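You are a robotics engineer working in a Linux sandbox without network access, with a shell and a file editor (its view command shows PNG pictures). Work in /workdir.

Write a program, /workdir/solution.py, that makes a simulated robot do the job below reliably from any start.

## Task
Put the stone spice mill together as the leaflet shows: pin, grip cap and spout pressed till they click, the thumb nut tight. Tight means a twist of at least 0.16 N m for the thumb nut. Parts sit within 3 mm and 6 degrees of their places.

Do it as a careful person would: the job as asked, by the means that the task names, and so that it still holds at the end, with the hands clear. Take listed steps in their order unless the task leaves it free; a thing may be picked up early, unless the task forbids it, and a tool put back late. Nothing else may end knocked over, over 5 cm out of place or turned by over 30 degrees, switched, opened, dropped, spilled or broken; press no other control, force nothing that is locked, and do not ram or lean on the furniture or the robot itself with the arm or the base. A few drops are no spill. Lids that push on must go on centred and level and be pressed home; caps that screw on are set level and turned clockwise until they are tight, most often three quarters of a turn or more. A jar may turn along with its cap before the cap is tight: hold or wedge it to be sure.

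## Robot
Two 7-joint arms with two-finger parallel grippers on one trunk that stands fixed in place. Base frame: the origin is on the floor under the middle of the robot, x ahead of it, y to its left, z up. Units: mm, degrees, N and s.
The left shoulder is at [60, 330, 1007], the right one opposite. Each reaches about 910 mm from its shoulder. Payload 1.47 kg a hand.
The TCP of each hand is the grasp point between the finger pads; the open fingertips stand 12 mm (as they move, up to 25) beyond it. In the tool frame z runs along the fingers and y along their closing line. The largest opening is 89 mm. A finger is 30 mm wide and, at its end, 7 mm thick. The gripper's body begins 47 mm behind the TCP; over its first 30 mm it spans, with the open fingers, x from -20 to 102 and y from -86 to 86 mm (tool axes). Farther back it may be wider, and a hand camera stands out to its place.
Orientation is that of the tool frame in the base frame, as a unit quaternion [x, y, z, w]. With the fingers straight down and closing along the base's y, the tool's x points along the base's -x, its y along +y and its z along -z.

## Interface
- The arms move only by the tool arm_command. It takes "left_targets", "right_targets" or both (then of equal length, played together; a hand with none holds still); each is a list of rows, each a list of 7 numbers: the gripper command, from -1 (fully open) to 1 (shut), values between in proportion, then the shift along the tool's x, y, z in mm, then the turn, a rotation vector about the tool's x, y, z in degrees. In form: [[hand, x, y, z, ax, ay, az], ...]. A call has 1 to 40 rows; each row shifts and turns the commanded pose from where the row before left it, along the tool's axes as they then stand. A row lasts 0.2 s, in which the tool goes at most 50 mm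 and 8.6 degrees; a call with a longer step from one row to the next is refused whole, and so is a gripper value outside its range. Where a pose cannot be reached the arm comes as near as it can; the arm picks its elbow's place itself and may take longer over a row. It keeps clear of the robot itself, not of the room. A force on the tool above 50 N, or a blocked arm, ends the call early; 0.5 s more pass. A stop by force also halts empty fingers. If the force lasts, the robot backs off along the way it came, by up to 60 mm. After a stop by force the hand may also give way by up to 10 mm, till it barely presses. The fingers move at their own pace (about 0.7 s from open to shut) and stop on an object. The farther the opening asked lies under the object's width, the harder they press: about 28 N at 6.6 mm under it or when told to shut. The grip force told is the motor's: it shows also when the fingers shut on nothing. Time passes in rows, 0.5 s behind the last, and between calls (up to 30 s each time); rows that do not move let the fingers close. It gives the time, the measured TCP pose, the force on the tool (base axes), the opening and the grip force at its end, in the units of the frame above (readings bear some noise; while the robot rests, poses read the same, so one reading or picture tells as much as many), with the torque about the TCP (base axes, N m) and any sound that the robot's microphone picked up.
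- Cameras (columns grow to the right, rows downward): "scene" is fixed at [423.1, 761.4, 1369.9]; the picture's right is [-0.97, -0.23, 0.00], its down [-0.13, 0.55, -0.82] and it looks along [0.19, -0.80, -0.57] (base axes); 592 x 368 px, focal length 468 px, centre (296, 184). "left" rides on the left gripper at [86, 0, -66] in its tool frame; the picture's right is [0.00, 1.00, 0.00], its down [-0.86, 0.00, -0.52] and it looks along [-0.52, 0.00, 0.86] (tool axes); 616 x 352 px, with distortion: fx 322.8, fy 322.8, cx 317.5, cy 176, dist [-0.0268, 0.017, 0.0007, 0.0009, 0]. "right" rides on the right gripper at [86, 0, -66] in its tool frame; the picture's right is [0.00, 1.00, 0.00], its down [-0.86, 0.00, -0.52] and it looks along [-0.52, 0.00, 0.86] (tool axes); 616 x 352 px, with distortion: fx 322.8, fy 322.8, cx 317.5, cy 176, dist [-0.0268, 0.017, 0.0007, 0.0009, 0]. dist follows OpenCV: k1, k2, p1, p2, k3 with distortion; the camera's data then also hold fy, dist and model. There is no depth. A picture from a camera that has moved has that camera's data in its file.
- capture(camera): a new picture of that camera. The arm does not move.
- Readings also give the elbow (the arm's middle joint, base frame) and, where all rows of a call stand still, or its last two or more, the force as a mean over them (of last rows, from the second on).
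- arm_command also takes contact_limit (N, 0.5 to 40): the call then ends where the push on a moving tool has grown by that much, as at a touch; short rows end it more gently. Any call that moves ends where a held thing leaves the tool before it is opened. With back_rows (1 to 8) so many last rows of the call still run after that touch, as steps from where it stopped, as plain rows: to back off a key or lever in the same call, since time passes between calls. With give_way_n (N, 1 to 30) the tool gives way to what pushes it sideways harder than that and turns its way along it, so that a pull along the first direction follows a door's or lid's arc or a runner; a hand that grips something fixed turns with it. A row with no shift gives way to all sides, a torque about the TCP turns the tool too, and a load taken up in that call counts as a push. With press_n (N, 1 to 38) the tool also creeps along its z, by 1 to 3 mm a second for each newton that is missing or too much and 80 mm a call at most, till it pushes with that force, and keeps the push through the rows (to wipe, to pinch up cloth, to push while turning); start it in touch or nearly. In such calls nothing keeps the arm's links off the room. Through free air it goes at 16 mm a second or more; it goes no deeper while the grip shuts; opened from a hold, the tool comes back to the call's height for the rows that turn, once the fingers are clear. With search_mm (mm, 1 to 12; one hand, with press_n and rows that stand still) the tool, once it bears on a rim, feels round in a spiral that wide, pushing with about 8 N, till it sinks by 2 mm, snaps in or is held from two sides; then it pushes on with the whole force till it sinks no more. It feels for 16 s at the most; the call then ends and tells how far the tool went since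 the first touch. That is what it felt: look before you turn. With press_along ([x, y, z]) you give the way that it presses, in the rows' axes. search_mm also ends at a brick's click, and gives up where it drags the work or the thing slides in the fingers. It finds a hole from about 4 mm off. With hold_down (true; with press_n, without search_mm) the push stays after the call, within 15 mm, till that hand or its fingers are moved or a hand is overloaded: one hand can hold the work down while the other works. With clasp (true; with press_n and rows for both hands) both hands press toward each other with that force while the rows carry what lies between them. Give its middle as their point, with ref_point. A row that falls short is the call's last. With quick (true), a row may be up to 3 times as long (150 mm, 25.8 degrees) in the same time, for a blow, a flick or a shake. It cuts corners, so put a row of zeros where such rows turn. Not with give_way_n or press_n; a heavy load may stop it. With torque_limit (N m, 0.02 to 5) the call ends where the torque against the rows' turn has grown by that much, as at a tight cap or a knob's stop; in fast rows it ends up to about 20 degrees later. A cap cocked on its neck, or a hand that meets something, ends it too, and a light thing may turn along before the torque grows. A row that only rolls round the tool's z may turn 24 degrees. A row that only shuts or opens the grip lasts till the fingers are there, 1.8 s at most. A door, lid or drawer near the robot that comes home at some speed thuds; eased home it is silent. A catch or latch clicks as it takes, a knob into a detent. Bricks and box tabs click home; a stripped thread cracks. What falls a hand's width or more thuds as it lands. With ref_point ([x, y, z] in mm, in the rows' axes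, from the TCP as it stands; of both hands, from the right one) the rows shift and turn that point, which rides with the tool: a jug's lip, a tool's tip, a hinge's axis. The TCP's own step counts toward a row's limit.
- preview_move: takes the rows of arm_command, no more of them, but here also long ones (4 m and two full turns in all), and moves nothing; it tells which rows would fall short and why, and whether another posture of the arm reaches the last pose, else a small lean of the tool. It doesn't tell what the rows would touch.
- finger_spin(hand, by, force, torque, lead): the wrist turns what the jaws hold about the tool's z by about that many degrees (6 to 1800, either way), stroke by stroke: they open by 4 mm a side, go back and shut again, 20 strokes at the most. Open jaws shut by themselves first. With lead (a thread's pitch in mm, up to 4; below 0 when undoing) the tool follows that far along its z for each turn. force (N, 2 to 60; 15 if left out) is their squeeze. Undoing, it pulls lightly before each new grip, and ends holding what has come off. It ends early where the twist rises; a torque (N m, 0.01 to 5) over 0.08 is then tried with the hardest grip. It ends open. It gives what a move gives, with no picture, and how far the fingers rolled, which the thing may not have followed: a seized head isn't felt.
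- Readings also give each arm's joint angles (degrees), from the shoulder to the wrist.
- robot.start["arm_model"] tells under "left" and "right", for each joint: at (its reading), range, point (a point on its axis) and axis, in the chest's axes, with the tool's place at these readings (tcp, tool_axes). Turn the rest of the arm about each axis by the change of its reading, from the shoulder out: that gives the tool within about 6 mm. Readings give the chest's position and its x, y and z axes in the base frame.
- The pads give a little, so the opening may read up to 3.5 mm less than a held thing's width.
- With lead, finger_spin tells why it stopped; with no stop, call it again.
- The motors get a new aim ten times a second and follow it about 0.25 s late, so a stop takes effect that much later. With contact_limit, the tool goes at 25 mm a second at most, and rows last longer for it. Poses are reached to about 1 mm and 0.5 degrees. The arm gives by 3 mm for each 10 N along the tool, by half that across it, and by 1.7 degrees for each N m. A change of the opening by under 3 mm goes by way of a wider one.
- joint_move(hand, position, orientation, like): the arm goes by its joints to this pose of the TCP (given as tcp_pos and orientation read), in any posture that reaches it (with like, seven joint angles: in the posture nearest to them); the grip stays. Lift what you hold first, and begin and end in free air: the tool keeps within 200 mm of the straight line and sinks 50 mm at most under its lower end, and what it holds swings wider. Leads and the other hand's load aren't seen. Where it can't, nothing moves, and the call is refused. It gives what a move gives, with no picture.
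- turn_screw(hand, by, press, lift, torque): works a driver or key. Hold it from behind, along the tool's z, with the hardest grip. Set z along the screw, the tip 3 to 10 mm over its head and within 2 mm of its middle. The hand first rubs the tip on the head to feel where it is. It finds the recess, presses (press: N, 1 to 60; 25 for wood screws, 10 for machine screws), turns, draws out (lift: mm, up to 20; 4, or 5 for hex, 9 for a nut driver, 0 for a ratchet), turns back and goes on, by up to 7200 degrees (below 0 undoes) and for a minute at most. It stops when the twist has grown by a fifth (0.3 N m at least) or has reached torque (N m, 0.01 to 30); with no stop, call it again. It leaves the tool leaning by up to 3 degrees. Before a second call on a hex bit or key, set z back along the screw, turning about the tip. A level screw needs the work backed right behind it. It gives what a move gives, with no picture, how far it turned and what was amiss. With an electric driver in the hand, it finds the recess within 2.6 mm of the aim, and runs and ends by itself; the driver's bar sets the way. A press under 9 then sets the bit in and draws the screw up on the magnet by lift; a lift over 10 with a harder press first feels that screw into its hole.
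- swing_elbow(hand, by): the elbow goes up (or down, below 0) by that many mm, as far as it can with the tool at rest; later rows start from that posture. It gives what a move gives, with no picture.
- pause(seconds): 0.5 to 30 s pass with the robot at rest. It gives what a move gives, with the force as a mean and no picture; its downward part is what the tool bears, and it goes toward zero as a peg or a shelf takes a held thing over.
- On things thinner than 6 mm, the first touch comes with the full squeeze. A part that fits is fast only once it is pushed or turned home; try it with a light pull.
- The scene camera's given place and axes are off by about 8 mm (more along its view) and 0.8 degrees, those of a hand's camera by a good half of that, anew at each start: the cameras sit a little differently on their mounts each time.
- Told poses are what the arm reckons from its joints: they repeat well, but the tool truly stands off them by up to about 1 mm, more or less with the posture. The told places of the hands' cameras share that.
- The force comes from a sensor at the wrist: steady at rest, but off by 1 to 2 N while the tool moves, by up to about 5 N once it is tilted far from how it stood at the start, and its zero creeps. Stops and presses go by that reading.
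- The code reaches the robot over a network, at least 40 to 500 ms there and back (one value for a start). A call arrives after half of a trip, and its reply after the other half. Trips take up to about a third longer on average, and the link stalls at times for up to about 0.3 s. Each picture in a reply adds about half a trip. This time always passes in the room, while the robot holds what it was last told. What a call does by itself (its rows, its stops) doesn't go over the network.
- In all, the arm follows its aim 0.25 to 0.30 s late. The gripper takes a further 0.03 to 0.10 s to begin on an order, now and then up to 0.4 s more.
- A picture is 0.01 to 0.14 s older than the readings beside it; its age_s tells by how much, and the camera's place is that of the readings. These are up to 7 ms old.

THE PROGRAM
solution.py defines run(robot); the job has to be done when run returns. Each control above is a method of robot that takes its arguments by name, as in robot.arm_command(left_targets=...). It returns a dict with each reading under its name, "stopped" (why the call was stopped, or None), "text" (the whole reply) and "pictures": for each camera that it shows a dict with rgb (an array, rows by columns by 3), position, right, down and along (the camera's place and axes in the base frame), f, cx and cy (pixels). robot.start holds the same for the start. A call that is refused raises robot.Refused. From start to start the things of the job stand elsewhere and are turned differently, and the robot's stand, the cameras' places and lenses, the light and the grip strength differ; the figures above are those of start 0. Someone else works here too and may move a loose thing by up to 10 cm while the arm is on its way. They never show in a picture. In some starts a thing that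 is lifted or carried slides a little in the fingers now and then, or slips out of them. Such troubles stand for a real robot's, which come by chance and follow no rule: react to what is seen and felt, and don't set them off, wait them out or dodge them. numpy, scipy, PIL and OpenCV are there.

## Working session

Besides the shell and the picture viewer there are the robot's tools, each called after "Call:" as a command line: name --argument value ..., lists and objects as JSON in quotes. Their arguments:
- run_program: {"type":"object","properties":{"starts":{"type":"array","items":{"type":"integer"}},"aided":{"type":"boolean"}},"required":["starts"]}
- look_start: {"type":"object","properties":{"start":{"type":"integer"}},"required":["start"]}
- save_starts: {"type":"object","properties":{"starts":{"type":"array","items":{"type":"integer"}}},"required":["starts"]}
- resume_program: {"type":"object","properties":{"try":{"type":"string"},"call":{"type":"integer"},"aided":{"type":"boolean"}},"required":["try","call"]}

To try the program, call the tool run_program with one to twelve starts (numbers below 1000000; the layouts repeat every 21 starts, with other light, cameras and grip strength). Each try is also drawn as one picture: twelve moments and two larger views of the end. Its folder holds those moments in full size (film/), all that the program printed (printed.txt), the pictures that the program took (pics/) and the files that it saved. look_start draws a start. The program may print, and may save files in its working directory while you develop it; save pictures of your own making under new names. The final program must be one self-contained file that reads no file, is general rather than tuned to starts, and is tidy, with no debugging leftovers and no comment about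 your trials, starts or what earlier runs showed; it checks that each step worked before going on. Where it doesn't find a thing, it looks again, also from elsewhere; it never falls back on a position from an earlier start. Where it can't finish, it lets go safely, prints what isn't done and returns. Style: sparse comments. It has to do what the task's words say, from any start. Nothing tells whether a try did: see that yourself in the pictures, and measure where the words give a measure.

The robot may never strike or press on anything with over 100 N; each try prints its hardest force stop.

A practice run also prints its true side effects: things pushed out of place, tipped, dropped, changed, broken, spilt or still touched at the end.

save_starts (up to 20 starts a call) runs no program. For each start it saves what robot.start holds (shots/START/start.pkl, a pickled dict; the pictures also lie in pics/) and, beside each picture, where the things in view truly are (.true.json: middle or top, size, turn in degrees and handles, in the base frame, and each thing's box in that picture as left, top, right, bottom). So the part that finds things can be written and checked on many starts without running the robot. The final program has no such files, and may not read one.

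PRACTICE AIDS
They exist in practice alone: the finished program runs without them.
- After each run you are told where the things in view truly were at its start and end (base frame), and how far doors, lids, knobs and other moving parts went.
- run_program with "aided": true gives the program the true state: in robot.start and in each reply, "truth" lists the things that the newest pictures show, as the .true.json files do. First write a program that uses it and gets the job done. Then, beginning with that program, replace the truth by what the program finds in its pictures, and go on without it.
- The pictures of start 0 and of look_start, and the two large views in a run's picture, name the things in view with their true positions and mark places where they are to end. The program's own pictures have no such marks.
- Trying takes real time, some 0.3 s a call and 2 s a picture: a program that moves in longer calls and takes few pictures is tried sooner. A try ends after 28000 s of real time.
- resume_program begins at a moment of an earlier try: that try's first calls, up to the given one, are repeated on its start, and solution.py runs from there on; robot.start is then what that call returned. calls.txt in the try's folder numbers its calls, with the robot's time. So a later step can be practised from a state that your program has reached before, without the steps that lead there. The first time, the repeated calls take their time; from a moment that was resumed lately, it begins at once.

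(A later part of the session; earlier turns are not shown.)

```bash
cd /workdir/dev; sed -n 420,564p 50_job.py; cat 22_shapes.py
```

```text
        self.done.add(name)

    def screw(self):
        """Runs the nut down stroke by stroke, then tightens it till the twist rises at once, time after time."""
        scene = self.scene
        hand, lean, start, end = self.planner.strokes(scene.seat("nut").p + 5 * UP)
        LOG("strokes", hand.name, lean, round(start), round(end))

        def pose(angle, pitch=NUT_PITCH):
            return grasp_at(scene.seat("nut").p + (5 - angle * pitch / 360) * UP, 27, start - angle, lean)

        def angle():
            return (start - hand.tool.heading + 20) % 360 - 20

        self.use(hand).asked = 27 + ROOM_TO_RELEASE
        hand.travel(pose(0) + 25 * UP)
        if not self.follow_mill(hand.look()):
            return self.find_mill(hand)
        hand.descend(pose(0))
        turned, stops, snug, stroke = 0, 0, False, start - end
        while stops < 6 and turned < 3600:
            if snug:
                hand.open_to(0, 4)
                while snug and stops < 6 and angle() < stroke - 16:
                    snug = hand.follow([pose(a) for a in np.arange(angle() + 4, stroke, 4)[:8]], torque_limit=0.28)
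                    stops = snug * (stops + 1)
                    LOG(" tighten", snug, round(angle(), 1), hand.width, hand.force, hand.torque)
            else:
                hand.asked = 22.5
                snug = hand.follow([pose(a) for a in np.linspace(0, stroke, int(stroke / 8) + 2)], wait=2, torque_limit=0.15)
            turned += max(angle(), 40)
            LOG(" stroke", round(turned), snug, hand.width, hand.force, hand.torque)
            if hand.width < 20:
                self.lose("nut")
            if stops < 6:
                hand.asked = 27 + ROOM_TO_RELEASE
                hand.follow([pose(a, 0) for a in np.linspace(angle(), 0, int(abs(angle()) / 20) + 2)], wait=2, rest=1, quick=True)
        fast = stops == 6 and hand.follow([hand.aim + height * UP for height in (1, 2, 3, 4)], contact_limit=4)
        hand.asked = 27 + ROOM_TO_RELEASE
        hand.move(hand.aim + 35 * UP, wait=2, rest=2)
        LOG(" fast", fast, hand.look() and OFF("nut", scene.seat("nut")))
        if not fast:
            raise Trouble("the thumb nut does not come tight")
        scene.put("nut", scene.seat("nut") - NUT_TRAVEL * UP)
        self.done.add("nut")

    def carry_out(self, move):
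        if move.slide:
            return self.slide(move)
        at = self.scene.things[move.name]
        hand = self.take_hold(move.name, move.grasp)
        unladen = hand.force[2]
        hand.rise(self.planner.rise(move.name, at), 8)
        if move.name == "stone" and unladen - hand.force[2] < STONE_WEIGHT / 2:
            hand.part = None
            raise Trouble("the top stone did not come up with the hand")
        if move.stop is None:
            return self.insert(hand)
        self.set_aside(hand, move.stop)
        if at.tilt > 6:
            self.scene.take(move.name)

    def advance(self, name):
        """Does the next thing that the part still needs."""
        scene = self.scene
        if name not in scene.things:
            self.search(name)
        elif name not in self.placed:
            move = self.planner.choose(name)
            if move.grasp is None:
                scene.take(name)
                raise Trouble(f"no hand can get at the {TITLES[name]}")
            self.carry_out(move)
        elif name == "stone":
            grasps = self.planner.grasps(name, scene.things[name])
            if not grasps:
                raise Trouble("no hand can centre the top stone")
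            self.leave(self.take_hold(name, grasps[0]), None)
        elif name == "nut":
            self.screw()
        else:
            self.poke(name)

    def put_down(self, hand):
        """Sets the held part on a free spot by touch, as it may hang lower in the fingers than is known."""
        name, held, best = hand.part, hand.tool @ hand.hold, Landing(np.inf, None)
        for spot, yaw in product(self.planner.free_spots(name, held.p), range(0, 360, 30)):
            if best.cost > 25:
                stop = posed(name, spin(yaw) @ (held.R if held.tilt > 6 else spin(held.yaw)), spot, self.scene.table_z)
                best = min(best, self.planner.landing(name, hand, hand.hold, hand.span + 1.5, stop), key=first)
        if best.place is None:
            raise Trouble(f"there is no room to put the {TITLES[name]} down")
        goal, hand.sag = best.place @ hand.hold.inverse, height_of(name, held)
        hand.travel(hand.within_reach(goal + (hand.sag + 15) * UP, FULL_SPAN))
        hand.descend(goal - 2 * UP, (2,), limit=3 + 0.7 * STONE_WEIGHT * (name == "stone"))
        LOG(" put down", name, (hand.tool.p - goal.p).round(1), hand.force)
        self.release(hand, best.place, hand.sag + 15)
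        self.scene.take(name)

    def recover(self):
        """Empties the hands safely and lifts them clear."""
        for hand in self.hands:
            if not hand.parked:
                if not hand.part and hand.asked < hand.width:
                    hand.open_to(min(hand.width + ROOM_TO_RELEASE, FULL_OPEN))
                hand.rise(np.clip(self.scene.table_z + 260 - hand.tool.p[2], 0, 90))
                if hand.part:
                    self.put_down(hand)

    def assemble(self):
        effort, shaken = Counter(), False
        while name := next((name for name in SEATS if name not in self.done), None):
            effort[name] += 1
            if effort[name] > 40:
                raise Trouble(f"the {TITLES[name]} could not be fitted")
            try:
                if shaken:
                    self.recover()
                    self.find_mill(self.use(min(self.hands, key=lambda hand: hand.parked)))
                shaken = False
                self.advance(name)
            except (Trouble, self.robot.Refused) as trouble:
                print(f"{TITLES[name]}: {trouble}")
                LOG("TROUBLE", name, trouble, WHERE(self, name))
                for hand in self.hands:
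                    hand.mishaps += [hand.heading_for] * (not hand.parked)
                effort[name] += 3
                shaken = True


def run(robot):
    job = Job(robot)
    try:
        job.survey()
        job.assemble()
    except Exception as trouble:
        print(f"Stopped: {trouble}.")
        LOG("STOPPED", __import__("traceback").format_exc()[-900:])
    with suppress(Trouble, robot.Refused):
        job.recover()
    for hand in job.hands:
        with suppress(Trouble, robot.Refused):
            hand.park()
    left = [TITLES[name] for name in SEATS if name not in job.done]
    print(f"Not done: {', '.join(left)}." if left else "The mill is assembled.")


TRAY = [(0, 0, [(0, 80), (85.8, 80), (85.8, 100), (82.6, 100), (82.6, 82), (0, 82)]),
        (0, 0, [(5.4, 82), (61.8, 82), (61.8, 101.6), (59.5, 103.6), (5.4, 103.6)])]
SHAPES = {
    "tray": Shape(*TRAY, step=5),
    "base": Shape(*TRAY, (-89.7, 159.6, -89.6, 89.6, 0, 16.5), tube(0, 60, 80, 16.5), tube(27.2, 30.4, 22.5, 16.5, 118),
                  tube(0, 2.2, 91, 82, 75.7, 9), tube(0, 2.2, 91, 82, 75.7, -9),
                  cuts=[(79.5, 90, -21, 21, 82, 110)], step=3),
    "leaflet": Shape((-210, 210, 0, 305, -2, 0), step=8),
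    "rest": Shape((-95, 95, -20, 20, 0, 6), (-95, -55, -20, 20, 0, 26), (-11, 1, -20, 20, 0, 13), (54, 66, -20, 20, 0, 13),
                  cuts=[tube(0, 5.5, 26, 5, -75)], step=3),
    "pin": Shape((0, 0, [(0, 0), (5, 0), (5, 62), (4, 62), (4, 75.5), (0, 76)])),
    "spacer": Shape(tube(5.9, 9.7, 15.7)),
    "stone": Shape((0, 0, [(19.9, 0), (59.8, 0), (59.8, 24), (58, 26.4), (19.9, 26.4)]), tube(0, 3.9, 96.5, 26, 0, -45),
                   cuts=[(-31.5, 31.5, -7.8, 7.8, 16, 30)], step=2),
    "bar": Shape((-29.9, 29.9, -7.2, 7.2, 0, 19.8), cuts=[tube(0, 5.5, 19.8)]),
    "steel": Shape(tube(6.2, 12.9, 3.7)),
    "nut": Shape((0, 0, [(4, 0), (9, 0), (9, 6.5), (13.4, 6.5), (13.4, 16.8), (0, 19), (0, 12), (4, 12)])),
    "leather": Shape(tube(4.8, 12.9, 4.7)),
    "grip": Shape((0, 0, [(5.6, 0), (10, 0), (10.9, 2), (10.9, 53), (10, 55), (5.6, 55)])),
    "cap": Shape((0, 0, [(4.3, 0), (10.8, 0), (10.9, 13.5), (6, 18.7), (0, 18.7), (0, 12), (4.3, 12)])),
    "cup": Shape((0, 0, [(0, 0), (25.7, 0), (25.9, 35.8), (23.8, 35.8), (23.8, 2.8), (0, 2.8)]), step=2),
    "sieve": Shape((0, 0, [(0, 0), (23, 0), (23, 6.6), (27.8, 6.6), (27.8, 20.7), (25.1, 20.7), (25.1, 8.8), (19.5, 8.8),
                           (19.5, 3.2), (0, 3.2)]), step=2),
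    "spout": Shape((-24.5, 24.5, -19, 19, 0, 2.7), (-24.5, 24.5, 15.7, 19, 0, 18), (-24.5, 24.5, -19, -15.7, 0, 18),
                   cuts=[tube(0, 3.2, 2.7, 0, -15.7, 9), tube(0, 3.2, 2.7, 0, -15.7, -9)]),
}

# Colours as they differ from the table's: ranges of hue and of chroma.
BRASS, WOOD, GREY = (59, 120, 0.25, 9), (45, 59, 0.36, 9), (10, 70, 0.12, 0.37)
TONES = {
    "tray": BRASS, "base": (27, 120, 0.4, 9), "leaflet": GREY, "rest": WOOD, "pin": GREY, "spacer": BRASS, "stone": GREY,
    "bar": WOOD, "steel": GREY, "nut": BRASS, "leather": (13, 32, 0.5, 9), "grip": WOOD, "cap": (-15, 17, 0.5, 9),
    "cup": GREY, "sieve": BRASS, "spout": BRASS, "plate": (27, 41, 0.42, 9), "table": (-999, 999, -1, 0.11),
}
FILLS = {"tray": 0.35, "base": 0.3, "leaflet": 0.5, "pin": 0.4, "spacer": 0.5, "steel": 0.45, "leather": 0.6, "cup": 0.45, "sieve": 0.5}
CRISPNESS = {"stone": 0.65}
APRON = np.array([(x, y, 16.5) for x in range(98, 156, 8) for y in range(-82, 83, 8) if np.hypot(x - 118, y) > 36])

# How a dropped part can lie: the turn that tips it, and the angle after which it looks the same.
ON_SIDE, UPSIDE_DOWN = (0, 90, 0), (180, 0, 0)
FLIPPABLE = ("spacer", "bar", "steel", "leather", "grip")
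FALLS = {
    "pin": [(ON_SIDE, 360)], "spacer": [(ON_SIDE, 180)], "grip": [(ON_SIDE, 180)], "bar": [((90, 0, 0), 180)],
    "spout": [(tip, 360) for tip in ((90, 0, 0), (-90, 0, 0), ON_SIDE, (0, -90, 0), UPSIDE_DOWN)],
    **{name: [(ON_SIDE, 360), (UPSIDE_DOWN, 1)] for name in ("nut", "cap", "cup", "sieve")},
}


def keyhole(radius=19.8, half_width=7.55, half_length=30.75, height=25.9):
    """The outline of the stone's eye and slot: points, and normals that point into the stone."""
    gap = np.arcsin(half_width / radius) + 0.06
    half = [(radius * np.cos(a), radius * np.sin(a), np.cos(a), np.sin(a)) for a in np.linspace(gap, np.pi - gap, 22)]
    half += [(side * x, half_width, 0, 1) for side in (1, -1) for x in np.arange(19.5, half_length - 0.5, 0.7)]
    half += [(half_length, y, 1, 0) for y in np.arange(1 - half_width, half_width - 0.5, 1.2)]
    both = np.vstack([half, np.negative(half)])
    return np.insert(both[:, :2], 2, height, 1), np.insert(both[:, 2:], 2, 0, 1)


# Straight stretches of a finger's outline, from its pad's face and its tip.
FINGER_LINES = [
    ((15.6, 2, -1.4), (15.6, 6, -1.4)), ((15.76, 6.95, -5), (15.76, 6.95, -14)), ((7.7, 13.92, -10), (7.7, 13.92, -24)),
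    ((-10, 0, -0.6), (10, 0, -0.6)), ((-14.8, 0.06, -5), (-14.8, 0.06, -22)),
]
MOUNT = Frame([86, 0, -66], turn([0, -31.1, 0]) @ spin(90))
```

```bash
cd /workdir/dev; cat 40_plan.py
```

```text
Grasp = namedtuple("Grasp", "cost hand width opening point shallow tool key")
Landing = namedtuple("Landing", "cost place")
Move = namedtuple("Move", "cost name grasp stop slide", defaults=(np.inf, None, None, None, False))
DROPS = {"steel": (0, 4, 8, 12), "leather": (0, 4, 8, 12, 18)}
STEADY = {"pin": 4, "grip": 12, "bar": 20, "nut": 25, "stone": 25, "cap": 32, "spacer": 32}
ROOM_TO_GRASP, ROOM_TO_RELEASE = 14, 9

# Where to take hold of the heavy things to slide them: the stone by its peg, the mill by its tray's rim.
HANDLES = {
    "stone": [(8, (0, -45, 38), ANY, 0)],
    "base": [(4, spin(a) @ [84, 0, 0] + 91 * UP, (a + 90, a + 270), 0) for a in range(45, 316, 15)],
}


def dragged(name, at, handle, shift):
    """The frames that a thing goes through as it is drawn along; the stone swings about its peg."""
    way = [at]
    for _ in range(8):
        point = way[-1] @ handle
        swing = np.degrees(np.cross(unit((point - way[-1].p) * LEVEL), shift / 8)[2] / 86) * (name == "stone")
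        way.append(moved(way[-1], [*shift / 8, 0, 0, swing], Frame(point)))
    return way[::2]


def leaning(lean):
    return ((lean - 14) / 12) ** 2


def holds_of(name, at):
    """Ways to hold a part as it stands or lies."""
    if at.tilt < 6 or name == "stone":
        return HOLDS[name]
    shape = SHAPES[name]
    size = shape.high - shape.low
    if name in KEYED:
        lines = zip(at.R.T, size, [True] * 3)
    elif 20 < at.tilt < 160:
        lines = [(np.cross(UP, at.R[:, 2]), size[0], False), (at.R[:, 2], size[2], True)]
    else:
        lines = [(spin(a)[0], size[0], False) for a in range(0, 180, 20)]
    holds = []
    for (line, width, flat), depth in product(lines, (12, 6, 3.3, 1.2, -3)):
        if abs(line[2]) < 0.4 and width < 70 and (flat or depth > 0):
            across = np.degrees(np.arctan2(line[1], line[0])) - at.yaw + 90
            holds.append((width, at.inverse @ (at @ shape.middle - depth * UP), (across, across + 180), 12 / max(depth, 0.6)))
    return holds


class Planner:
    """Chooses the hand and its poses so that a part is taken and set down within reach and clear of all else."""

    def __init__(self, scene, hands):
        self.scene, self.hands, self.fine = scene, hands, False

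    def headings(self):
        return range(0, 360, 5 if self.fine else 15)

    def rise(self, name, at):
        """How far a part has to be raised there to be in free air."""
        seat = name in SEATS and self.scene.seat(name)
        seated = seat and np.linalg.norm((seat.p - at.p) * [1, 1, 0.1]) < 8
        return 22 + (SEATS[name][2] + 12 * (name == "stone") if seated else 15 * (name == "pin"))

    def obstacles(self, name, at):
        """What the fingers have to stay clear of as they take hold of a thing."""
        solids = self.scene.solids([name] * (at.tilt > 6))
        return solids[solids[:, 5] >= 0] if name == "base" else solids

    def grasps(self, name, at, holds=None):
        fallen, rise, solids, found = at.tilt > 6, self.rise(name, at), self.obstacles(name, at), []
        room = ROOM_TO_RELEASE if self.fine or name == "base" else ROOM_TO_GRASP
        lowest = (at @ SHAPES[name].points)[:, 2].min()
        leans = range(-28 * fallen, 22 if name == "base" else 50, 3 if self.fine else 7)
        for hand, (index, (width, point, headings, penalty)), lean in product(self.hands, enumerate(holds or holds_of(name, at)), leans):
            shallow = 0 < (at @ point)[2] - lowest < 2.2
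            for heading in headings or self.headings():
                tool = grasp_at(at @ point, width, at.yaw + heading, lean, shallow)
                cost = hand.strain(tool, solids, width + room, rise) + penalty + leaning(lean)
                if cost < np.inf:
                    found.append(Grasp(cost, hand, width, width + room, point, shallow, tool, (hand.name, index, lean, heading * (name in KEYED))))
        return sorted(found, key=first)

    def landing(self, name, hand, hold, width, goal):
        """The best frame in which the hand lets go of the part at its goal."""
        solids, rise, best = self.scene.solids([name]), self.rise(name, goal), Landing(np.inf, None)
        yaws = [0] if goal.tilt > 0.5 else range(0, 360, KEYED[name]) if name in KEYED else self.headings()
        for drop in DROPS.get(name, (0,)):
            if drop / 2 > best.cost:
                break
            places = [Frame(goal.p + drop * UP, goal.R @ spin(yaw)) for yaw in yaws]
            costs = [hand.strain(at @ hold.inverse, solids, width + ROOM_TO_RELEASE, rise - drop) + drop / 2 for at in places]
            best = min(best, *map(Landing, costs, places), key=first)
        return best

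    def transfer(self, name, stop=None, grasps=None):
        """The best direct way to take a part to a stop, or else to its seat."""
        at, best, known = self.scene.things[name], Move(), {}
        for grasp in self.grasps(name, at) if grasps is None else grasps:
            if grasp.cost >= best.cost:
                break
            if grasp.key not in known:
                known[grasp.key] = self.landing(name, grasp.hand, grasp.tool.inverse @ at, grasp.width, stop or self.scene.seat(name)).cost
            best = min(best, Move(grasp.cost + known[grasp.key], name, grasp, stop), key=first)
        return best

    def free_spots(self, name, near, shun=()):
        """Places on the table with room round the part, the roomiest and nearest first."""
        scene, (_, _, length, width, radius, _) = self.scene, SOLIDS[name][0]
        radius += np.hypot(length, width)
        axes = [np.arange(a, b, 10) for a, b in zip(scene.corners.min(0), scene.corners.max(0))]
        grid = np.stack(np.meshgrid(*axes, scene.table_z), -1).reshape(-1, 3)
        room = np.min([outside(grid, solid) for solid in (*scene.solids([name]), *shun)], 0)
        room = np.minimum(room, scene.inset(grid) + max(5, radius - 30)) - radius
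        far = np.min([np.linalg.norm((grid - hand.shoulder)[:, :2], axis=1) for hand in self.hands], 0)
        cost = np.linalg.norm(grid - near, axis=1) / 25 + np.maximum(0, far - 620) / 4 - np.minimum(room, 55)
        spots = []
        for index in np.argsort(cost):
            if room[index] > 12 and far[index] > 380 and all(np.linalg.norm(grid[index] - other) > 70 for other in spots):
                spots.append(grid[index])
        return spots

    def supposing(self, name, at, then, without=()):
        """What a plan would give if the thing stood in that frame, and some others were gone."""
        before = self.scene.things
        self.scene.things = {other: place for other, place in before.items() if other not in without}
        self.scene.put(name, at)
        result = then()
        self.scene.things = before
        return result

    def relay(self, name):
        """The cheapest way by a stop on the table."""
        at, best = self.scene.things[name], Move()
        grasps = self.grasps(name, at)
        for spot in self.free_spots(name, (at.p + self.scene.seat(name).p) / 2)[:7 if grasps else 0]:
            for yaw in range(0, KEYED.get(name, 1), 30):
                move = self.transfer(name, Frame(spot, spin(yaw)), grasps)
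                if move.cost + 8 < best.cost:
                    onward = self.supposing(name, move.stop, lambda: self.transfer(name).cost)
                    best = min(best, move._replace(cost=move.cost + 8 + min(onward, 150)), key=first)
            if best.cost < 35:
                break
        return best

    def righting(self, name):
        """The move that turns a fallen part upright, or nearly so, or at least sets it down ready for that."""
        scene, at, best = self.scene, self.scene.things[name], Move()
        solids, spots = scene.solids([name]), self.free_spots(name, at.p)[:4]
        for grasp, lean in product(self.grasps(name, at), range(-42, 57, 7)):
            hand, hold = grasp.hand, grasp.tool.inverse @ at
            tilt = Frame(R=attitude(0, lean) @ hold.R).tilt
            tilt = min(tilt, 180 - tilt) if name in FLIPPABLE else tilt
            gain = tilt / 2 if tilt < STEADY.get(name, 45) else 25 + abs(tilt - 88) / 2 if tilt < 103 and at.tilt > 120 else 90
            cost = grasp.cost + gain + leaning(lean) / 3
            if cost >= best.cost or gain == 90 and abs(tilt - at.tilt) > 4:
                continue
            for (rank, spot), bearing in product(enumerate(spots), range(-120, 121, 30)):
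                stop = posed(name, attitude(hand.radial(spot) + bearing, lean) @ hold.R, spot, scene.table_z)
                outward = (tilt > 60) * (1 + stop.R[:, 2] @ spin(hand.radial(spot))[:, 0])
                strain = hand.strain(stop @ hold.inverse, solids, grasp.width + ROOM_TO_RELEASE, 30)
                best = min(best, Move(cost + strain + rank + 8 * outward, name, grasp, stop), key=first)
        return best

    def access(self, name):
        """What it costs to get at a part and on with it."""
        at = self.scene.things[name]
        grasps = self.grasps(name, at)
        taking = min(map(first, grasps), default=np.inf)
        return min(self.transfer(name, None, grasps).cost, taking + 40) if at.tilt < 6 else taking

    def movable(self, name):
        """The other parts that stand free on the table."""
        return [other for other, at in self.scene.things.items()
                if other in SEATS and other != name and at.tilt < 6 and not self.scene.carriers.get(other)]

    def aside(self, other, name, shun=()):
        """The best move of one part to a spot that is well away from another, and clear of the shunned solids."""
        at, keep_free = self.scene.things[other], (*self.scene.things[name].p[:2], 0, 0, 0, 75, 0)
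        grasps = self.grasps(other, at)
        spots = self.free_spots(other, at.p, [keep_free, *shun])[:3 if grasps else 0]
        return min((self.transfer(other, Frame(spot, at.R), grasps) for spot in spots), key=first, default=Move())

    def clearing(self, name):
        """The move that takes a loose part out of this one's way."""
        things, now, best = self.scene.things, self.access(name), Move()
        for other in self.movable(name):
            if np.linalg.norm(things[other].p - things[name].p) < 130 and (move := self.aside(other, name)).cost < best.cost:
                onward = self.supposing(other, move.stop, lambda: self.access(name))
                if onward < now - 10:
                    best = min(best, move._replace(cost=move.cost + onward + 15), key=first)
        return best

    def in_way(self, thing, way):
        """The things that the stone or the mill would meet as it slides through these frames."""
        scene, balls = self.scene, part_balls(thing)
        rim = balls[balls[:, 2] > 0] * [1, 1, 0, 0] + [0, 0, 3, 0]
        others = {other: np.array(scene.solids_of(other)) for other in scene.things if other not in (thing, *scene.riders(thing))}
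        gaps = {other: [scene.gap(carried(at, rim), solids) for at in way] for other, solids in others.items()}
        return [other for other, (now, *later) in gaps.items() if min(later) < min(now, 4) - 0.5]

    def sliding(self, thing, name, distances):
        """The slide of the stone or the mill that best brings a part within reach, or the move that makes way for it."""
        scene, at, now, best = self.scene, self.scene.things[thing], self.access(name), Move()
        grasps = self.grasps(thing, at, HANDLES[thing])[:40]
        for distance, direction in product(distances, range(0, 360, 15 if thing == name else 30)):
            way = dragged(thing, at, HANDLES[thing][0][1], distance * spin(direction)[:, 0])
            stop, blockers = way[-1], self.in_way(thing, way)
            if scene.inset(stop.p) < 50 or not set(blockers) <= set(self.movable(name)):
                continue
            others = scene.solids([thing, *scene.riders(thing), *blockers])
            for grasp in grasps:
                pull = unit((stop @ grasp.point - at @ grasp.point) * LEVEL) @ unit((at @ grasp.point - at.p) * LEVEL)
                cost = (grasp.cost + grasp.hand.strain(stop @ at.inverse @ grasp.tool, others, grasp.opening, 70)
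                        + distance / 10 + 8 * (1 - pull) + 12 * len(blockers) + 20)
                if cost < best.cost:
                    onward = self.supposing(thing, stop, lambda: self.access(name), blockers)
                    if onward < now - 10 and cost + onward < best.cost:
                        swept = [solid for frame in way for solid in self.supposing(thing, frame, lambda: scene.solids_of(thing))]
                        move = self.aside(blockers[0], name, swept) if blockers else Move(0, thing, grasp, stop, True)
                        best = move._replace(cost=cost + onward) if move.grasp else best
                    break
        return best

    def choose(self, name):
        """The next move for a part; the roundabout ones are tried only while nothing easy has turned up."""
        plain = [(self.righting, 80)] if self.scene.things[name].tilt > 6 else [(self.transfer, 25), (self.relay, 45)]
        options = [(plan, fine, enough) for plan, enough in plain for fine in (False, True)]
        options += [(self.clearing, False, 60), (lambda name: self.sliding("base", name, (40, 85)), False, 80)]
        if name == "stone":
            options.insert(-2, (lambda name: self.sliding(name, name, (40, 80, 130, 180)), False, 70))
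        best = Move()
        for plan, self.fine, enough in options:
            best = min(best, plan(name), key=first)
            if best.cost < enough:
                break
        self.fine = True
        LOG("plan", name, round(best.cost, 1), best.name, best.grasp and (best.grasp.key, round(best.grasp.hand.bearing(best.grasp.tool))), best.stop and (best.stop.p.round(), round(best.stop.tilt)), best.slide)
        return best

    def strokes(self, point):
        """The hand, lean and headings for the longest clockwise stroke on the nut."""
        solids, best = self.scene.solids(["nut"]), (np.inf,)
        for hand, lean in product(self.hands, range(0, 31, 6)):
            headings = hand.radial(point) + np.arange(130, -131, -5)
            strains = np.array([hand.strain(grasp_at(point, 27, h, lean), solids, 27 + ROOM_TO_RELEASE, 25) for h in headings])
            for a, b in combinations(range(len(headings)), 2):
                best = min(best, (strains[a:b + 1].max() + lean / 10 + 500 / (b - a), hand, lean, headings[a], headings[b]), key=first)
        if best[0] == np.inf:
            raise Trouble("no hand can turn the thumb nut")
        return best[1:]
```

```bash
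cd /workdir/dev; cat 24_scene.py
```

```text
def matches(views, name, at, reach, screens):
    """For each view: the thing's visible edge points, their normals, where the picture has them, and how clearly."""
    found = []
    for view in views:
        points, tangents = view.outline(SHAPES[name], at, screens)
        if len(points) > 5:
            pixels, normals = view.trace(at, points, tangents)
            found.append((view, points, normals, *view.snap(pixels, normals, reach)))
    return found


def misfit(found, at, mount=None):
    errors = [np.sum((view.project(at @ points, mount and view.tool @ mount) - pixels) * normals, 1)
              for view, points, normals, pixels, _ in found]
    return np.concatenate(errors), np.concatenate([clear * np.where(points[:, 2] == 0, 0.35, 1) for _, points, _, _, clear in found])


def refine(views, name, at, spreads, screens=(), pivot=None):
    for reach in (3, 2, 1.5):
        found = matches(views, name, at, reach, screens)
        if found:
            at = moved(at, solve(lambda change: misfit(found, moved(at, change, pivot)), spreads), pivot)
    return at


def judge(views, name, at, screens=(), wary=False):
    """How surely the pictures show the thing there (0 to 1), and the share of it that they can show.

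    Where it is wary, the thing has to show in two views, and to stand out from the things that are known.
    """
    total = weight = best = 0
    for view, points, normals, pixels, clear in matches(views, name, at, 2, screens):
        error = np.sum((view.project(at @ points) - pixels) * normals, 1)
        edges = np.mean(np.minimum(2 * clear, 1) * np.exp(-(error / 1.1) ** 2)) / CRISPNESS.get(name, 1)
        share = min(1, len(points) / min(300, len(SHAPES[name].edges(at.inverse @ view.eye.p)[0])))
        body = view.cover([at @ b for b in SHAPES[name].bodies])
        free = ~view.taken(screens)
        inner, outer = swell(body, -1) & ~view.fingers, swell(body, 5) & ~swell(body, 2) & ~view.fingers & (free | wary)
        novel = (inner & free).sum() / (inner.sum() + 1)
        if novel > 0.3:
            inner &= free
        tone = view.tone(name)
        colour = min(1, tone[inner].sum() / (inner.sum() + 1) / FILLS.get(name, 0.7)) * (1 - tone[outer].sum() / (outer.sum() + 5))
        total += share ** 2 * edges * colour * (1 - 0.3 * wary * (1 - novel))
        weight, best = weight + share ** 2, max(best, share)
    return total / max(weight + 0.05, wary * min(len(views), 2)), best


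def scan(view, name, at, reach, screens=(), tone=None):
    """The best fit of the thing shifted level by up to the reach in pixels: its score and its frame."""
    shape = SHAPES[name]
    points, tangents = view.outline(shape, at, screens) if tone is None else shape.edges(at.inverse @ view.eye.p)
    if len(points) < 8:
        return 0, at
    every = len(points) // 90 + 1
    score = view.slide(*view.trace(at, points[::every], tangents[::every]), reach)
    if tone is not None:
        bodies = [view.project(at @ body) for body in shape.bodies]
        low, high = np.floor(np.vstack(bodies).min(0)).astype(int) - 6, np.ceil(np.vstack(bodies).max(0)).astype(int) + 7
        if (high - low).max() > 700:
            return 0, at
        mask = np.zeros((high - low)[::-1], np.uint8)
        for body in bodies:
            cv2.fillConvexPoly(mask, cv2.convexHull(np.round(body - low).astype(np.int32)), 1)
        area = window(tone, low - reach, high + reach)
        inner, outer = (cv2.matchTemplate(area, (m / m.sum()).astype(np.float32), cv2.TM_CCORR)
                        for m in (mask, swell(mask, 5) & ~swell(mask, 2)))
        score = (np.maximum(score, 0) + 0.1) * np.minimum(1, inner / FILLS.get(name, 0.7)) * (1 - outer)
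    shift = np.array(np.unravel_index(score.argmax(), score.shape))[::-1] - reach
    middle = np.mean(at @ points, 0)
    return score.max(), at + (view.ground(view.project(middle) + shift, middle[2]) - middle)


def apron(view, at):
    """Whether the picture shows the mill's plate (1) or the table (-1) where the plate reaches out under the spout."""
    pixels = view.project(at @ APRON)
    return np.mean((view.sample(view.tone("plate"), pixels) - view.sample(view.tone("table"), pixels)) * view.within(pixels))


def twist(views, name, at, screens):
    """The thing turned about its axis to fit what tells its ends apart."""
    def score(frame):
        total = 0
        for view in views:
            points, tangents = view.outline(SHAPES[name], frame, screens)
            telling = points[:, 2] > (30 if name == "stone" else 0)
            if telling.any():
                total += (view.slide(*view.trace(frame, points[telling], tangents[telling]), 1).max() - 0.15) * telling.sum()
        return total

    if name == "stone":
        at, _ = max((fit_stone(view, at, 3, 90, screens) for view in views), key=itemgetter(1))
    return max((at, at @ Frame(R=spin(180))), key=score)


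def settle(views, name, at, screens):
    """Fits of a thing that leans on something, near a rough one, each with how sure it is."""
    shape, fits = SHAPES[name], []
    view = max(views, key=lambda view: judge([view], name, at, screens, True)[0])
    tips = [np.eye(3)] + [turn(tilt * spin(a)[0]) for tilt in (16, 32, 48) for a in range(0, 360, 30)]
    turns = [tip @ at.R @ turn(side) for tip in tips for side in ((0, 0, 0), UPSIDE_DOWN)[:2 - (name in FLIPPABLE)]]
    rough = [scan(view, name, Frame(at @ shape.middle - R @ shape.middle, R), 12, tone=view.tone(name)) for R in turns]
    for _, guess in sorted(rough, key=lambda fit: -fit[0])[:8]:
        outlines = [(other, other.outline(shape, guess, screens)) for other in views if other is not view]
        ray = unit(view.eye.p - guess @ shape.middle)
        guess = max((guess + far * ray for far in range(-24, 25, 2)), key=lambda frame: sum(
            other.slide(*other.trace(frame, points[::3], tangents[::3]), 1).max() for other, (points, tangents) in outlines if len(points)))
        guess = refine(views, name, guess, [3] * 6, screens, Frame(guess @ shape.middle))
        fits.append((judge(views, name, guess, screens, True)[0], guess))
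    return fits


def thread_end(views, at):
    """A lying pin, shifted and turned end for end so that its shank is smooth and its thread mottled."""
    heights, roughness = np.arange(-30, 106.5), 0
    for view in views:
        points = at @ [[0, 0, z] for z in heights] + np.arange(-2.5, 2.6)[:, None, None] * unit(np.cross(at.R[:, 2], UP))
        shade = np.log(view.sample(view.rgb, view.project(points)) + 25)
        steps = np.linalg.norm(np.gradient(shade, axis=1), axis=-1).mean(0)
        roughness = roughness + np.minimum(steps, 0.2) * view.clear(points[2])
    fits = []
    for profile, end in ((roughness, at), (roughness[::-1], at @ Frame([0, 0, 76], turn(UPSIDE_DOWN)))):
        for shift in range(-20, 21):
            part = profile[shift + 28:]
            score = part[1:4].mean() + part[63:66].mean() + 2 * part[66:78].mean() - 4 * part[6:61].mean()
            fits.append((score, end @ Frame([0, 0, shift])))
    return max(fits, key=first)[1]


def plumb(view, name, at, heights, screens):
    """The thing moved up or down to where it fits the picture best, and how sure that is."""
    _, height = max((scan(view, name, at + h * UP, 1, screens)[0] - abs(h) / 300, h) for h in heights)
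    found = refine([view], name, at + height * UP, [0.1, 0.1, 2, 0, 0, name in KEYED], screens)
    return found, judge([view], name, found, screens)[0]


def fit_stone(view, at, within, swing, screens):
    """The stone's frame from the dark keyhole in its speckled top, and how sure that is."""
    points, normals = keyhole()
    screens = [*screens, (SHAPES["stone"], at)]
    shown = view.clear(at @ (points + 2 * normals + 1.1 * UP), screens) & view.clear(at @ (points - 2 * normals + 3 * UP), screens)
    if shown.sum() < 20:
        return at, 0
    points, normals, shade = points[shown], normals[shown], np.log(view.rgb.sum(-1) + 40)
    best, spans = np.zeros(3), np.array([within, within, swing])
    for step, gap in ((1.5, 1.8), (0.6, 1), (0.25, 0.7), (0.1, 0.6)):
        steps = step * np.array([1, 1, 2])
        grid = best + steps * list(product(*(range(-n, n + 1) for n in np.ceil(spans / steps).astype(int))))
        turns, shifts = np.array([spin(-angle) for angle in grid[:, 2]]), (grid * LEVEL)[:, None]
        soft = cv2.GaussianBlur(shade, (0, 0), 0.6 * gap * view.focal[0] / np.linalg.norm(view.eye.p - at.p))
        outer, inner = (view.sample(soft, view.project(at @ ((points + side * normals) @ turns + shifts))) for side in (gap, -gap))
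        score = np.clip(outer - inner, -0.5, 0.5).mean(1)
        best, spans = grid[score.argmax()], 1.2 * steps
    return at @ Frame(best * LEVEL, spin(best[2])), 1.6 * score.max()


def seeds_of(mask, cell):
    """Pixels spread over a mask, one for each of its patches that is about a cell wide."""
    v, u = np.nonzero(swell(swell(mask, -1), 1))
    pixels, seeds = np.c_[u, v].astype(float), []
    while len(pixels):
        middle = pixels[0]
        for _ in range(2):
            middle = pixels[np.abs(pixels - middle).max(1) <= cell].mean(0)
        near = np.abs(pixels - middle).max(1) <= cell
        if near.sum() > 12:
            seeds.append(middle)
        near[0] = True
        pixels = pixels[~near]
    return seeds


def postures(name, fallen):
    """The ways in which a part can come to rest."""
    if not fallen:
        return [spin(yaw) for yaw in range(0, 1 if name == "stone" else KEYED.get(name, 1), 10)]
    return [spin(yaw) @ turn(tip) for tip, period in FALLS.get(name, ()) for yaw in range(0, period, 12)]


def posed(name, R, middle, floor):
    shape = SHAPES[name]
    return Frame([*(middle - R @ shape.middle)[:2], floor - (shape.points @ R[2]).min() * (R[2, 2] < 0.999)], R)


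def height_of(name, at):
    return np.ptp((at @ SHAPES[name].points)[:, 2])


def distinct(name, fits):
    """The surest fit for each place, the surest first."""
    kept, middle = [], SHAPES[name].middle
    for sure, at in sorted(fits, key=lambda fit: -fit[0]):
        if all(np.linalg.norm((at @ middle - other @ middle)[:2]) > 20 for _, other in kept):
            kept.append((sure, at))
    return kept


class Scene(World):
    """Finds the things in the pictures of the hands' cameras."""

    def screens(self, *skip):
        return [(SHAPES[name], at) for name, at in self.things.items() if name not in skip]

    def spreads(self, name, at, height=0):
        return [3, 3, height, 0, 0, 3 if name in KEYED or at.tilt > 6 else 0]

    def track(self, view, name, at, within=8, swing=0, height=0):
        """The thing's frame as the picture shows it near the expected one, and how sure that is."""
        screens = self.screens(name)
        if name == "stone":
            return fit_stone(view, at, within, swing, screens)
        reach = int(within * view.focal[0] / np.linalg.norm(at @ SHAPES[name].middle - view.eye.p)) + 1
        tries = [moved(at, [0, 0, 0, 0, 0, angle]) for angle in np.arange(-swing, swing + 1, 3)]
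        _, found = max((scan(view, name, guess, reach, screens) for guess in tries), key=first)
        found = refine([view], name, found, self.spreads(name, at, height), screens)
        return found, judge([view], name, found, screens)[0]

    def support(self, name, place_at):
        """The highest top under a thing, and whose it is; place_at gives the thing's place at a height."""
        return max(((solid[6], other) for other in self.things if other not in (name, "leaflet") for solid in self.solids_of(other)
                    if outside(place_at(solid[6])[None], solid)[0] < 0), default=(self.table_z, None))

    def candidates(self, views, name, turns, screens, floor=None, near=None, wary=False):
        """Places where the thing may be, the surest first: free on a floor, or else on top of other things."""
        shape, rough = SHAPES[name], []
        size = np.linalg.norm(shape.high - shape.low) / 2
        for view in views:
            tone = view.tone(name) * ~swell(view.taken(screens), 1) if floor else view.tone(name)
            cell = int(np.clip(0.8 * size * view.focal[0] / (view.eye.p[2] - self.table_z), 14, 70))
            for seed in seeds_of(tone > 0.5, cell):
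                level = floor or self.support(name, lambda z: view.ground(seed, z + shape.middle[2]))[0]
                middle = view.ground(seed, level + shape.middle[2])
                if near is not None and np.linalg.norm((middle - near)[:2]) > size + 50:
                    continue
                if np.linalg.norm(middle - view.eye.p) < (750 if floor else 450) and (self.corners is None or self.inset(middle) > -15):
                    rough.append(max((scan(view, name, posed(name, R, middle, level), cell + 4, tone=tone) for R in turns), key=first))
        fits = []
        for score, at in sorted(rough, key=lambda fit: -fit[0])[:10 if floor else 25]:
            if score > 0.08 and not any(np.linalg.norm(at.p - other.p) < 3 and np.allclose(at.R, other.R, atol=0.15) for _, other in fits):
                at = refine(views, name, at, self.spreads(name, at), screens)
                fits.append((judge(views, name, at, screens, wary)[0], at))
        return sorted(fits, key=lambda fit: -fit[0])

    def overlaps(self, name, at):
        """Whether a thing in that frame would be partly inside another, or inside the table."""
        shape = SHAPES[name]
        points = at @ (shape.middle + 0.7 * (shape.points - shape.middle))
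        sunk = (at @ shape.points)[:, 2].min() < self.table_z - 4
        return sunk or not self.near_seat(name, at, 6) and any(
            other.inside(place.inverse @ points).mean() > 0.06 for other, place in self.screens(name))

    def near_seat(self, name, at, within):
        seat = name in SEATS and self.seat(name)
        return bool(seat) and at.tilt < 6 and np.linalg.norm(at.p - seat.p) < within

    def locate(self, views, name, fallen=False, near=None):
        """Where a loose thing may be, and how sure that is; one that has fallen can be anywhere, any way up."""
        screens, fits = self.screens(name), []
        homes = [self.things["rest"] @ Frame(ON_REST[name])] if name in ON_REST and "rest" in self.things else []
        if not fallen:
            fits += [(0.5, home) for home in homes]
        elif name in SEATS and (seat := self.seat(name)) and np.linalg.norm((seat.p - self.last_seen.get(name, 0))[:2]) < 50:
            homes.append(seat)
        for home, view in product(homes, views):
            at = refine(views, name, self.track(view, name, home)[0], self.spreads(name, home), screens)
            if np.linalg.norm(home.p - at.p) < 6:
                sure, lined = judge(views, name, at, screens)[0], np.median([scan(other, name, at, 1, screens)[0] for other in views])
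                fits.append((min(1.2 * sure, 2 * lined) if fallen else 0.4 + sure, at))
        turns = postures(name, False) + postures(name, True) * fallen
        for floor in (self.table_z, None)[:1 + fallen]:
            if max((sure for sure, at in fits if not self.overlaps(name, at)), default=0) < 0.5:
                fits += self.candidates(views, name, turns, screens, floor, near, fallen)
        if near is not None and name in SEATS and name != "stone" and max(map(first, fits), default=0) < 0.62:
            fits += [(sure - 0.06, at) for _, rough in distinct(name, fits)[:3] for sure, at in settle(views, name, rough, screens)]
        return distinct(name, [(sure, at) for sure, at in fits if not self.overlaps(name, at)])

    def note(self, views, name, at):
        """Enters a thing that was found, the plainest way up that it can be described."""
        if name in FLIPPABLE and at.tilt > 90:
            at = at @ Frame([0, 0, SHAPES[name].high[2]], turn(UPSIDE_DOWN))
        if at.tilt < 6:
            at = Frame(at.p, spin(at.yaw))
            if KEYED.get(name) == 360:
                at = twist(views, name, at, self.screens(name))
        elif name == "pin":
            at = thread_end(views, at)
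        aloft = (at @ SHAPES[name].points)[:, 2].min() - self.table_z
        self.put(name, at - aloft * (aloft < 3) * UP)
        self.carriers[name] = self.support(name, lambda z: at.p)[1] if at.tilt < 6 and at.p[2] > self.table_z + 3 else None

    def find(self, views, name, least=0.28):
        for sure, at in self.locate(views, name)[:1]:
            LOG("find", name, round(sure, 2), at.p.round(1), POSE(name, at))
            if sure > least:
                self.note(views, name, at)

    def find_mill(self, views):
        """The mill's frame and how sure that is; until the table is known, at any height."""
        known, best, screens = "base" in self.things, (0, None), self.screens("base", *self.riders("base"))
        for rise, view in product([0] if known else [0, -15, 15, -30, 30, -45, 45, -60, 60], views):
            for _, at in self.candidates([view], "tray", [np.eye(3)], screens, self.table_z + rise)[:1]:
                at = refine([view], "tray", at, [3, 3, 0 if known else 8, 0, 0, 0], screens)
                turned = [scan(view, "base", Frame(at.p, spin(yaw)), 2) for yaw in range(0, 360, 3)]
                _, at = max(turned, key=lambda fit: fit[0] + 0.3 * np.mean([apron(other, fit[1]) for other in views])
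                            + 0.08 * (known and abs(wrap(fit[1].yaw - self.things["base"].yaw)) < 8))
                at = refine(views, "base", at, [2, 2, 0 if known else 3, 0, 0, 2], screens)
                best = max(best, (judge(views, "base", at, screens)[0], at), key=first)
            if best[0] > 0.45:
                break
        return best

    def find_table(self, views):
        """The table's corners: the rectangle round all that has its colour and hangs together with the mill."""
        centre, offsets = self.things["base"].p, np.arange(-700, 701, 4.0)
        grid = np.stack(np.meshgrid(centre[0] + offsets, centre[1] + offsets, self.table_z), -1)[:, :, 0]
        votes = np.zeros(grid.shape[:2])
        for view in views:
            pixels = view.project(grid)
            votes += view.sample(view.tone("table"), pixels) * view.within(pixels)
        near = np.linalg.norm(grid - centre, axis=-1) < 170
        _, labels = cv2.connectedComponents((swell(swell(votes > 0.7, -2), 2) | near).astype(np.uint8))
        mine = (labels == labels[near][0]) & (votes > 0.7)
        self.corners = cv2.boxPoints(cv2.minAreaRect(grid[mine][:, :2].astype(np.float32))).astype(float)

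    def find_leaflet(self, views):
        """The leaflet leans at a far edge of the table: its frame, from where its paper meets the table's colour."""
        rim = np.array([(x, 0, 0, 0, -1, 0) for x in range(-200, 201, 20)]
                       + [(210 * side, y, 0, side, 0, 0) for y in range(10, 160, 20) for side in (1, -1)], float)
        offsets = np.array(list(product(range(-150, 151, 6), range(-330, -60, 6), [1.5])))
        best = -np.inf, None
        for middle, back, _ in self.sides():
            if back @ unit(self.corners.mean(0)) < 0.4:
                continue
            for angle in (-4, 0, 4):
                edge = Frame([*middle, self.table_z], spin(np.degrees(np.arctan2(back[1], back[0])) - 90 + angle))
                places, R, score = edge @ offsets, edge.R @ turn([60, 0, 0]), 0
                for view, side in product(views, (1, -1)):
                    pixels = view.project(places[:, None] + (rim[:, :3] + 5 * side * rim[:, 3:]) @ R.T)
                    score = score + side * (view.sample(view.tone("table"), pixels) * view.within(pixels)).sum(1)
                best = max(best, (score.max(), Frame(places[score.argmax()], R)), key=first)
        return best[0] / len(rim), refine(views, "leaflet", best[1], [3, 3, 0, 0, 0, 1], self.screens())


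def finger_edges(view):
    lines = FINGER_LINES if view.width > 20 else FINGER_LINES[:3]
    points = np.vstack([stations(np.array(a), np.array(b), 1.2) for a, b in lines]) + [0, view.width / 2, fingertip(view.width)]
    tangents = np.vstack([np.tile(unit(np.subtract(b, a)), (len(stations(np.array(a), np.array(b), 1.2)), 1)) for a, b in lines])
    points, tangents = (np.vstack([half, half * [1, -1, 1]]) for half in (points, tangents))
    pixels, normals = view.trace(view.tool, points, tangents)
    shown = view.within(pixels)
    return points[shown], pixels[shown], normals[shown]


def calibrate(hand, finger_views, mill_views=(), mill=None):
    """Fits the camera's mount to the fingers' outlines, and also to the mill once that is found."""
    if mill is None:
        fits = []
        for depth in np.arange(-27, 27.1, 1.5):
            hand.mount = MOUNT @ Frame([0, 0, depth])
            score = sum(view.slide(*finger_edges(view)[1:], 45) for view in finger_views)
            fits.append((score.max(), depth, *np.unravel_index(score.argmax(), score.shape)))
        _, depth, row, column = max(fits)
        scale = ((MOUNT.inverse @ [8, 0, 15])[2] - depth) / finger_views[0].focal[0]
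        hand.mount = MOUNT @ Frame([(45 - column) * scale, (45 - row) * scale, depth])
    for reach in (5, 3, 2, 2) if mill is None else (4, 3, 2, 2):
        found = matches(mill_views, "base", mill, reach, ())
        fingers = [(view, points, normals, *view.snap(pixels, normals, reach))
                   for view in finger_views for points, pixels, normals in [finger_edges(view)]]

        def residuals(change):
            mount = hand.mount @ Frame(change[:3], turn(change[3:6]))
            parts = [misfit([match], match[0].tool, mount) for match in fingers]
            if found:
                errors, weights = misfit(found, moved(mill, change[6:]), mount)
                parts.append((errors, 0.3 * weights))
            return [np.concatenate(column) for column in zip(*parts)]

        change = solve(residuals, [9, 9, 9, 0.3, 0.3, 0.3] + ([3, 3, 3, 0, 0, 2] if found else [0] * 6))
        hand.mount = hand.mount @ Frame(change[:3], turn(change[3:6]))
        mill = mill and moved(mill, change[6:])
    return mill


def table_tint(views, table_z):
    """The table's colour in this camera: the bluest that covers much of the ground ahead."""
    grid = np.stack(np.meshgrid(np.arange(400, 950, 6.0), np.arange(-350, 350, 6.0), table_z), -1).reshape(-1, 3)
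    tints = []
    for view in views:
        pixels = view.project(grid)
        u, v = pixels[view.within(pixels)].astype(int).T
        tints.append(view.tint[v, u][view.rgb[v, u, 1] > 60])
    tints = np.vstack(tints)
    warmth = tints.sum(1)
    return np.median(tints[warmth < np.percentile(warmth, 4) + 0.16], 0)
```

```bash
cd /workdir/dev; cat lg.sh; NOMILL=1 W=170 ./lg.sh 023 73 "plan sieve" 22; echo; cat /tmp/st.py; grep -n "SEATS = " -A14 10_geom.py; grep -n "HOLDS = " -A16 10_geom.py
```

```text
#!/bin/bash
# lg.sh run start pattern lines [before]
sed 's/np.float64//g; s/array//g; s/  */ /g; s/\[ /[/g' /workdir/runs/$1_start$2/log.txt | grep -v " p9 find${NOMILL:+\| mill }" | grep -A$4 -B${5:-0} -m1 "$3" | cut -d' ' -f3- | cut -c1-${W:-130}
p48 plan sieve 0.9 sieve (('right', 0, 14, 0), 0) None False
p49 pick sieve [0.4 0.1 0. ] 0.0 0.4 true[-1.8 -1. -0.8]
p49 shut 56.1 [0. -0.1 -0.1] [0.2 0.1 0. ]
p50 held sieve [-0. -0.1 1.8] 0.28 0.28 true[0.1 -2.3 -0.6] xy[0.1 0.3] 0.32
p50 on cup [0.3 -0.1 0. ] 0.41 true[0.3 -1.2 0.7]
p50 down sieve [1. 0.2 7.9] [0.5 -0.1 0.8] False
p50 felt [-3.5 -0.6 4. ] [8. 1. 7.5] False
p50 felt [-3.3 -3.4 4.6] [7.6 -0.9 6.8] False
p50 felt [0.7 -2.2 0.8] [7.2 5.1 5.3] False
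p51 placed sieve [-0.6 -0.5 3.8] 0.42 true[0.5 -1.1 -0.9] tilt8
p51 plan spout 4.7 spout (('right', 2, 7, 0), -66) None False
p52 pick spout [0. -2.6 0. ] -0.3 0.54 true[0.2 0.3 -0.8] yaw-0.1
p52 shut 38.1 [0.3 -0.7 -0.2] [0.2 -0.1 0.3]
p53 held spout [-0.1 -0. -0.8] 0.57 0.44 true[-0.2 0.9 -0.9] yaw-0.4 xy[0.1 -0.9] 0.51
p53 down spout [-0.6 -0.8 2.4] [-1.6 -1.2 -0.3] True
p54 placed spout [-0.3 -0.3 -0. ] 0.66 true[-0.8 0.1 0.1] yaw-0.6

import re,glob,sys,collections,numpy as np
D=collections.defaultdict(list); P=collections.defaultdict(list)
for f in sorted(sum((glob.glob(f'/workdir/runs/{r}_start*/log.txt') for r in sys.argv[1:]),[])):
    L=open(f).read().split('\n'); tag=f.split('/')[3].replace('_start',':')
    for i,l in enumerate(L):
        m=re.search(r' down (\w+) \[(.*?)\]',l)
        if m:
            v=np.array(m[2].split(),float); D[m[1]].append(v)
            if ' felt' in L[i+1]:
                j=i+1; s=''
                while ' felt' in L[j] or ' pressed' in L[j]: s+=' ->'+re.sub(r'\s+',' ',L[j].split(None,4)[4]).replace('False','').replace('[ ','['); j+=1
                pl=next((x for x in L[j:j+3] if 'placed' in x),'')
                print(tag,m[1],v,s,re.sub(r'\s+',' ',pl.split(']',1)[-1]))
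        m=re.search(r' placed (\w+) \[(.*?)\] (\S+)',l)
        if m: P[m[1]].append((float(m[2].split()[2]),float(m[3])))
for n,v in D.items():
    v=np.array(v); p=np.array(P[n] or [(0,0)]); print(n,len(v),'xy sd',v[:,:2].std(0).round(2),'z',np.percentile(v[:,2],[0,10,50,90,100]).round(1),'placed dz',np.percentile(p[:,0],[0,10,50,90,100]).round(1),'sure',np.percentile(p[:,1],[0,10,50]).round(2))
40:SEATS = {
41-    "pin": ("base", (0, 0, 82), 22), "spacer": ("base", (0, 0, 104), 54), "stone": ("base", (0, 0, 104), 54),
42-    "bar": ("base", (0, 0, 120), 38), "steel": ("base", (0, 0, 140), 18), "nut": ("base", (0, 0, 152), 6),
43-    "leather": ("stone", (0, -45, 26.4), 71), "grip": ("stone", (0, -45, 31.2), 66), "cap": ("stone", (0, -45, 87), 10),
44-    "cup": ("base", (118, 0, 18), 5), "sieve": ("cup", (0, 0, 29.2), 7), "spout": ("base", (90, 0, 82), 18),
45-}
46-ON_REST = {"pin": (-75, 0, 5), "steel": (-5, 0, 13), "leather": (60, 0, 13)}
47-KEYED = {"base": 360, "rest": 360, "stone": 360, "bar": 180, "spout": 360}
48-TITLES = {
49-    "pin": "pivot pin", "spacer": "brass spacer", "stone": "top stone", "bar": "drive bar", "steel": "steel washer",
50-    "nut": "thumb nut", "leather": "leather washer", "grip": "mill grip", "cap": "grip cap", "cup": "flour cup",
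51-    "sieve": "flour sieve", "spout": "flour spout", "base": "mill", "rest": "parts rest", "leaflet": "leaflet",
52-}
53-
54-# Ways to hold a part: its width, the place of the fingertips on it, the headings allowed, and a penalty.
56:HOLDS = {
57-    "pin": [(10, (0, 0, 31), ANY, 0), (10, (0, 0, 45), ANY, 3)],
58-    "spacer": [(19.5, (0, 0, 3.5), ANY, 0), (19.5, (0, 0, 9), ANY, 8)],
59-    "stone": [(8, (0, -45, z), (off, off + 180), abs(off) / 5 + (z > 40)) for z in (38, 55) for off in (0, 8, -8, 15, -15)],
60-    "bar": [(14.5, (0, 0, 13), LENGTHWISE, 0), (60, (0, 0, 13), (90, 270), 4)],
61-    "steel": [(26, (0, 0, -2.5), ANY, 0), (26, (0, 0, 1.2), ANY, 8)],
62-    "nut": [(27, (0, 0, 5), ANY, 0), (27, (0, 0, 10), ANY, 8)],
63-    "leather": [(26, (0, 0, -2.5), ANY, 0), (26, (0, 0, 1.2), ANY, 8)],
64-    "grip": [(22, (0, 0, 22), ANY, 0), (22, (0, 0, 42), ANY, 3)],
65-    "cap": [(22, (0, 0, 3.5), ANY, 0), (22, (0, 0, 8), ANY, 8)],
66-    "cup": [(52, (0, 0, 14), ANY, 0), (52, (0, 0, 22), ANY, 1), (52, (0, 0, 28), ANY, 4)],
67-    "sieve": [(56, (0, 0, 8), ANY, 0), (56, (0, 0, 13), ANY, 2)],
68-    "spout": [(38, (x, 0, z), LENGTHWISE, (x - 8) / 4 + (z > 4)) for x in (8, 13, 18, 22) for z in (4, 9)],
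69-}
70-
71-
72-def unit(v):
```

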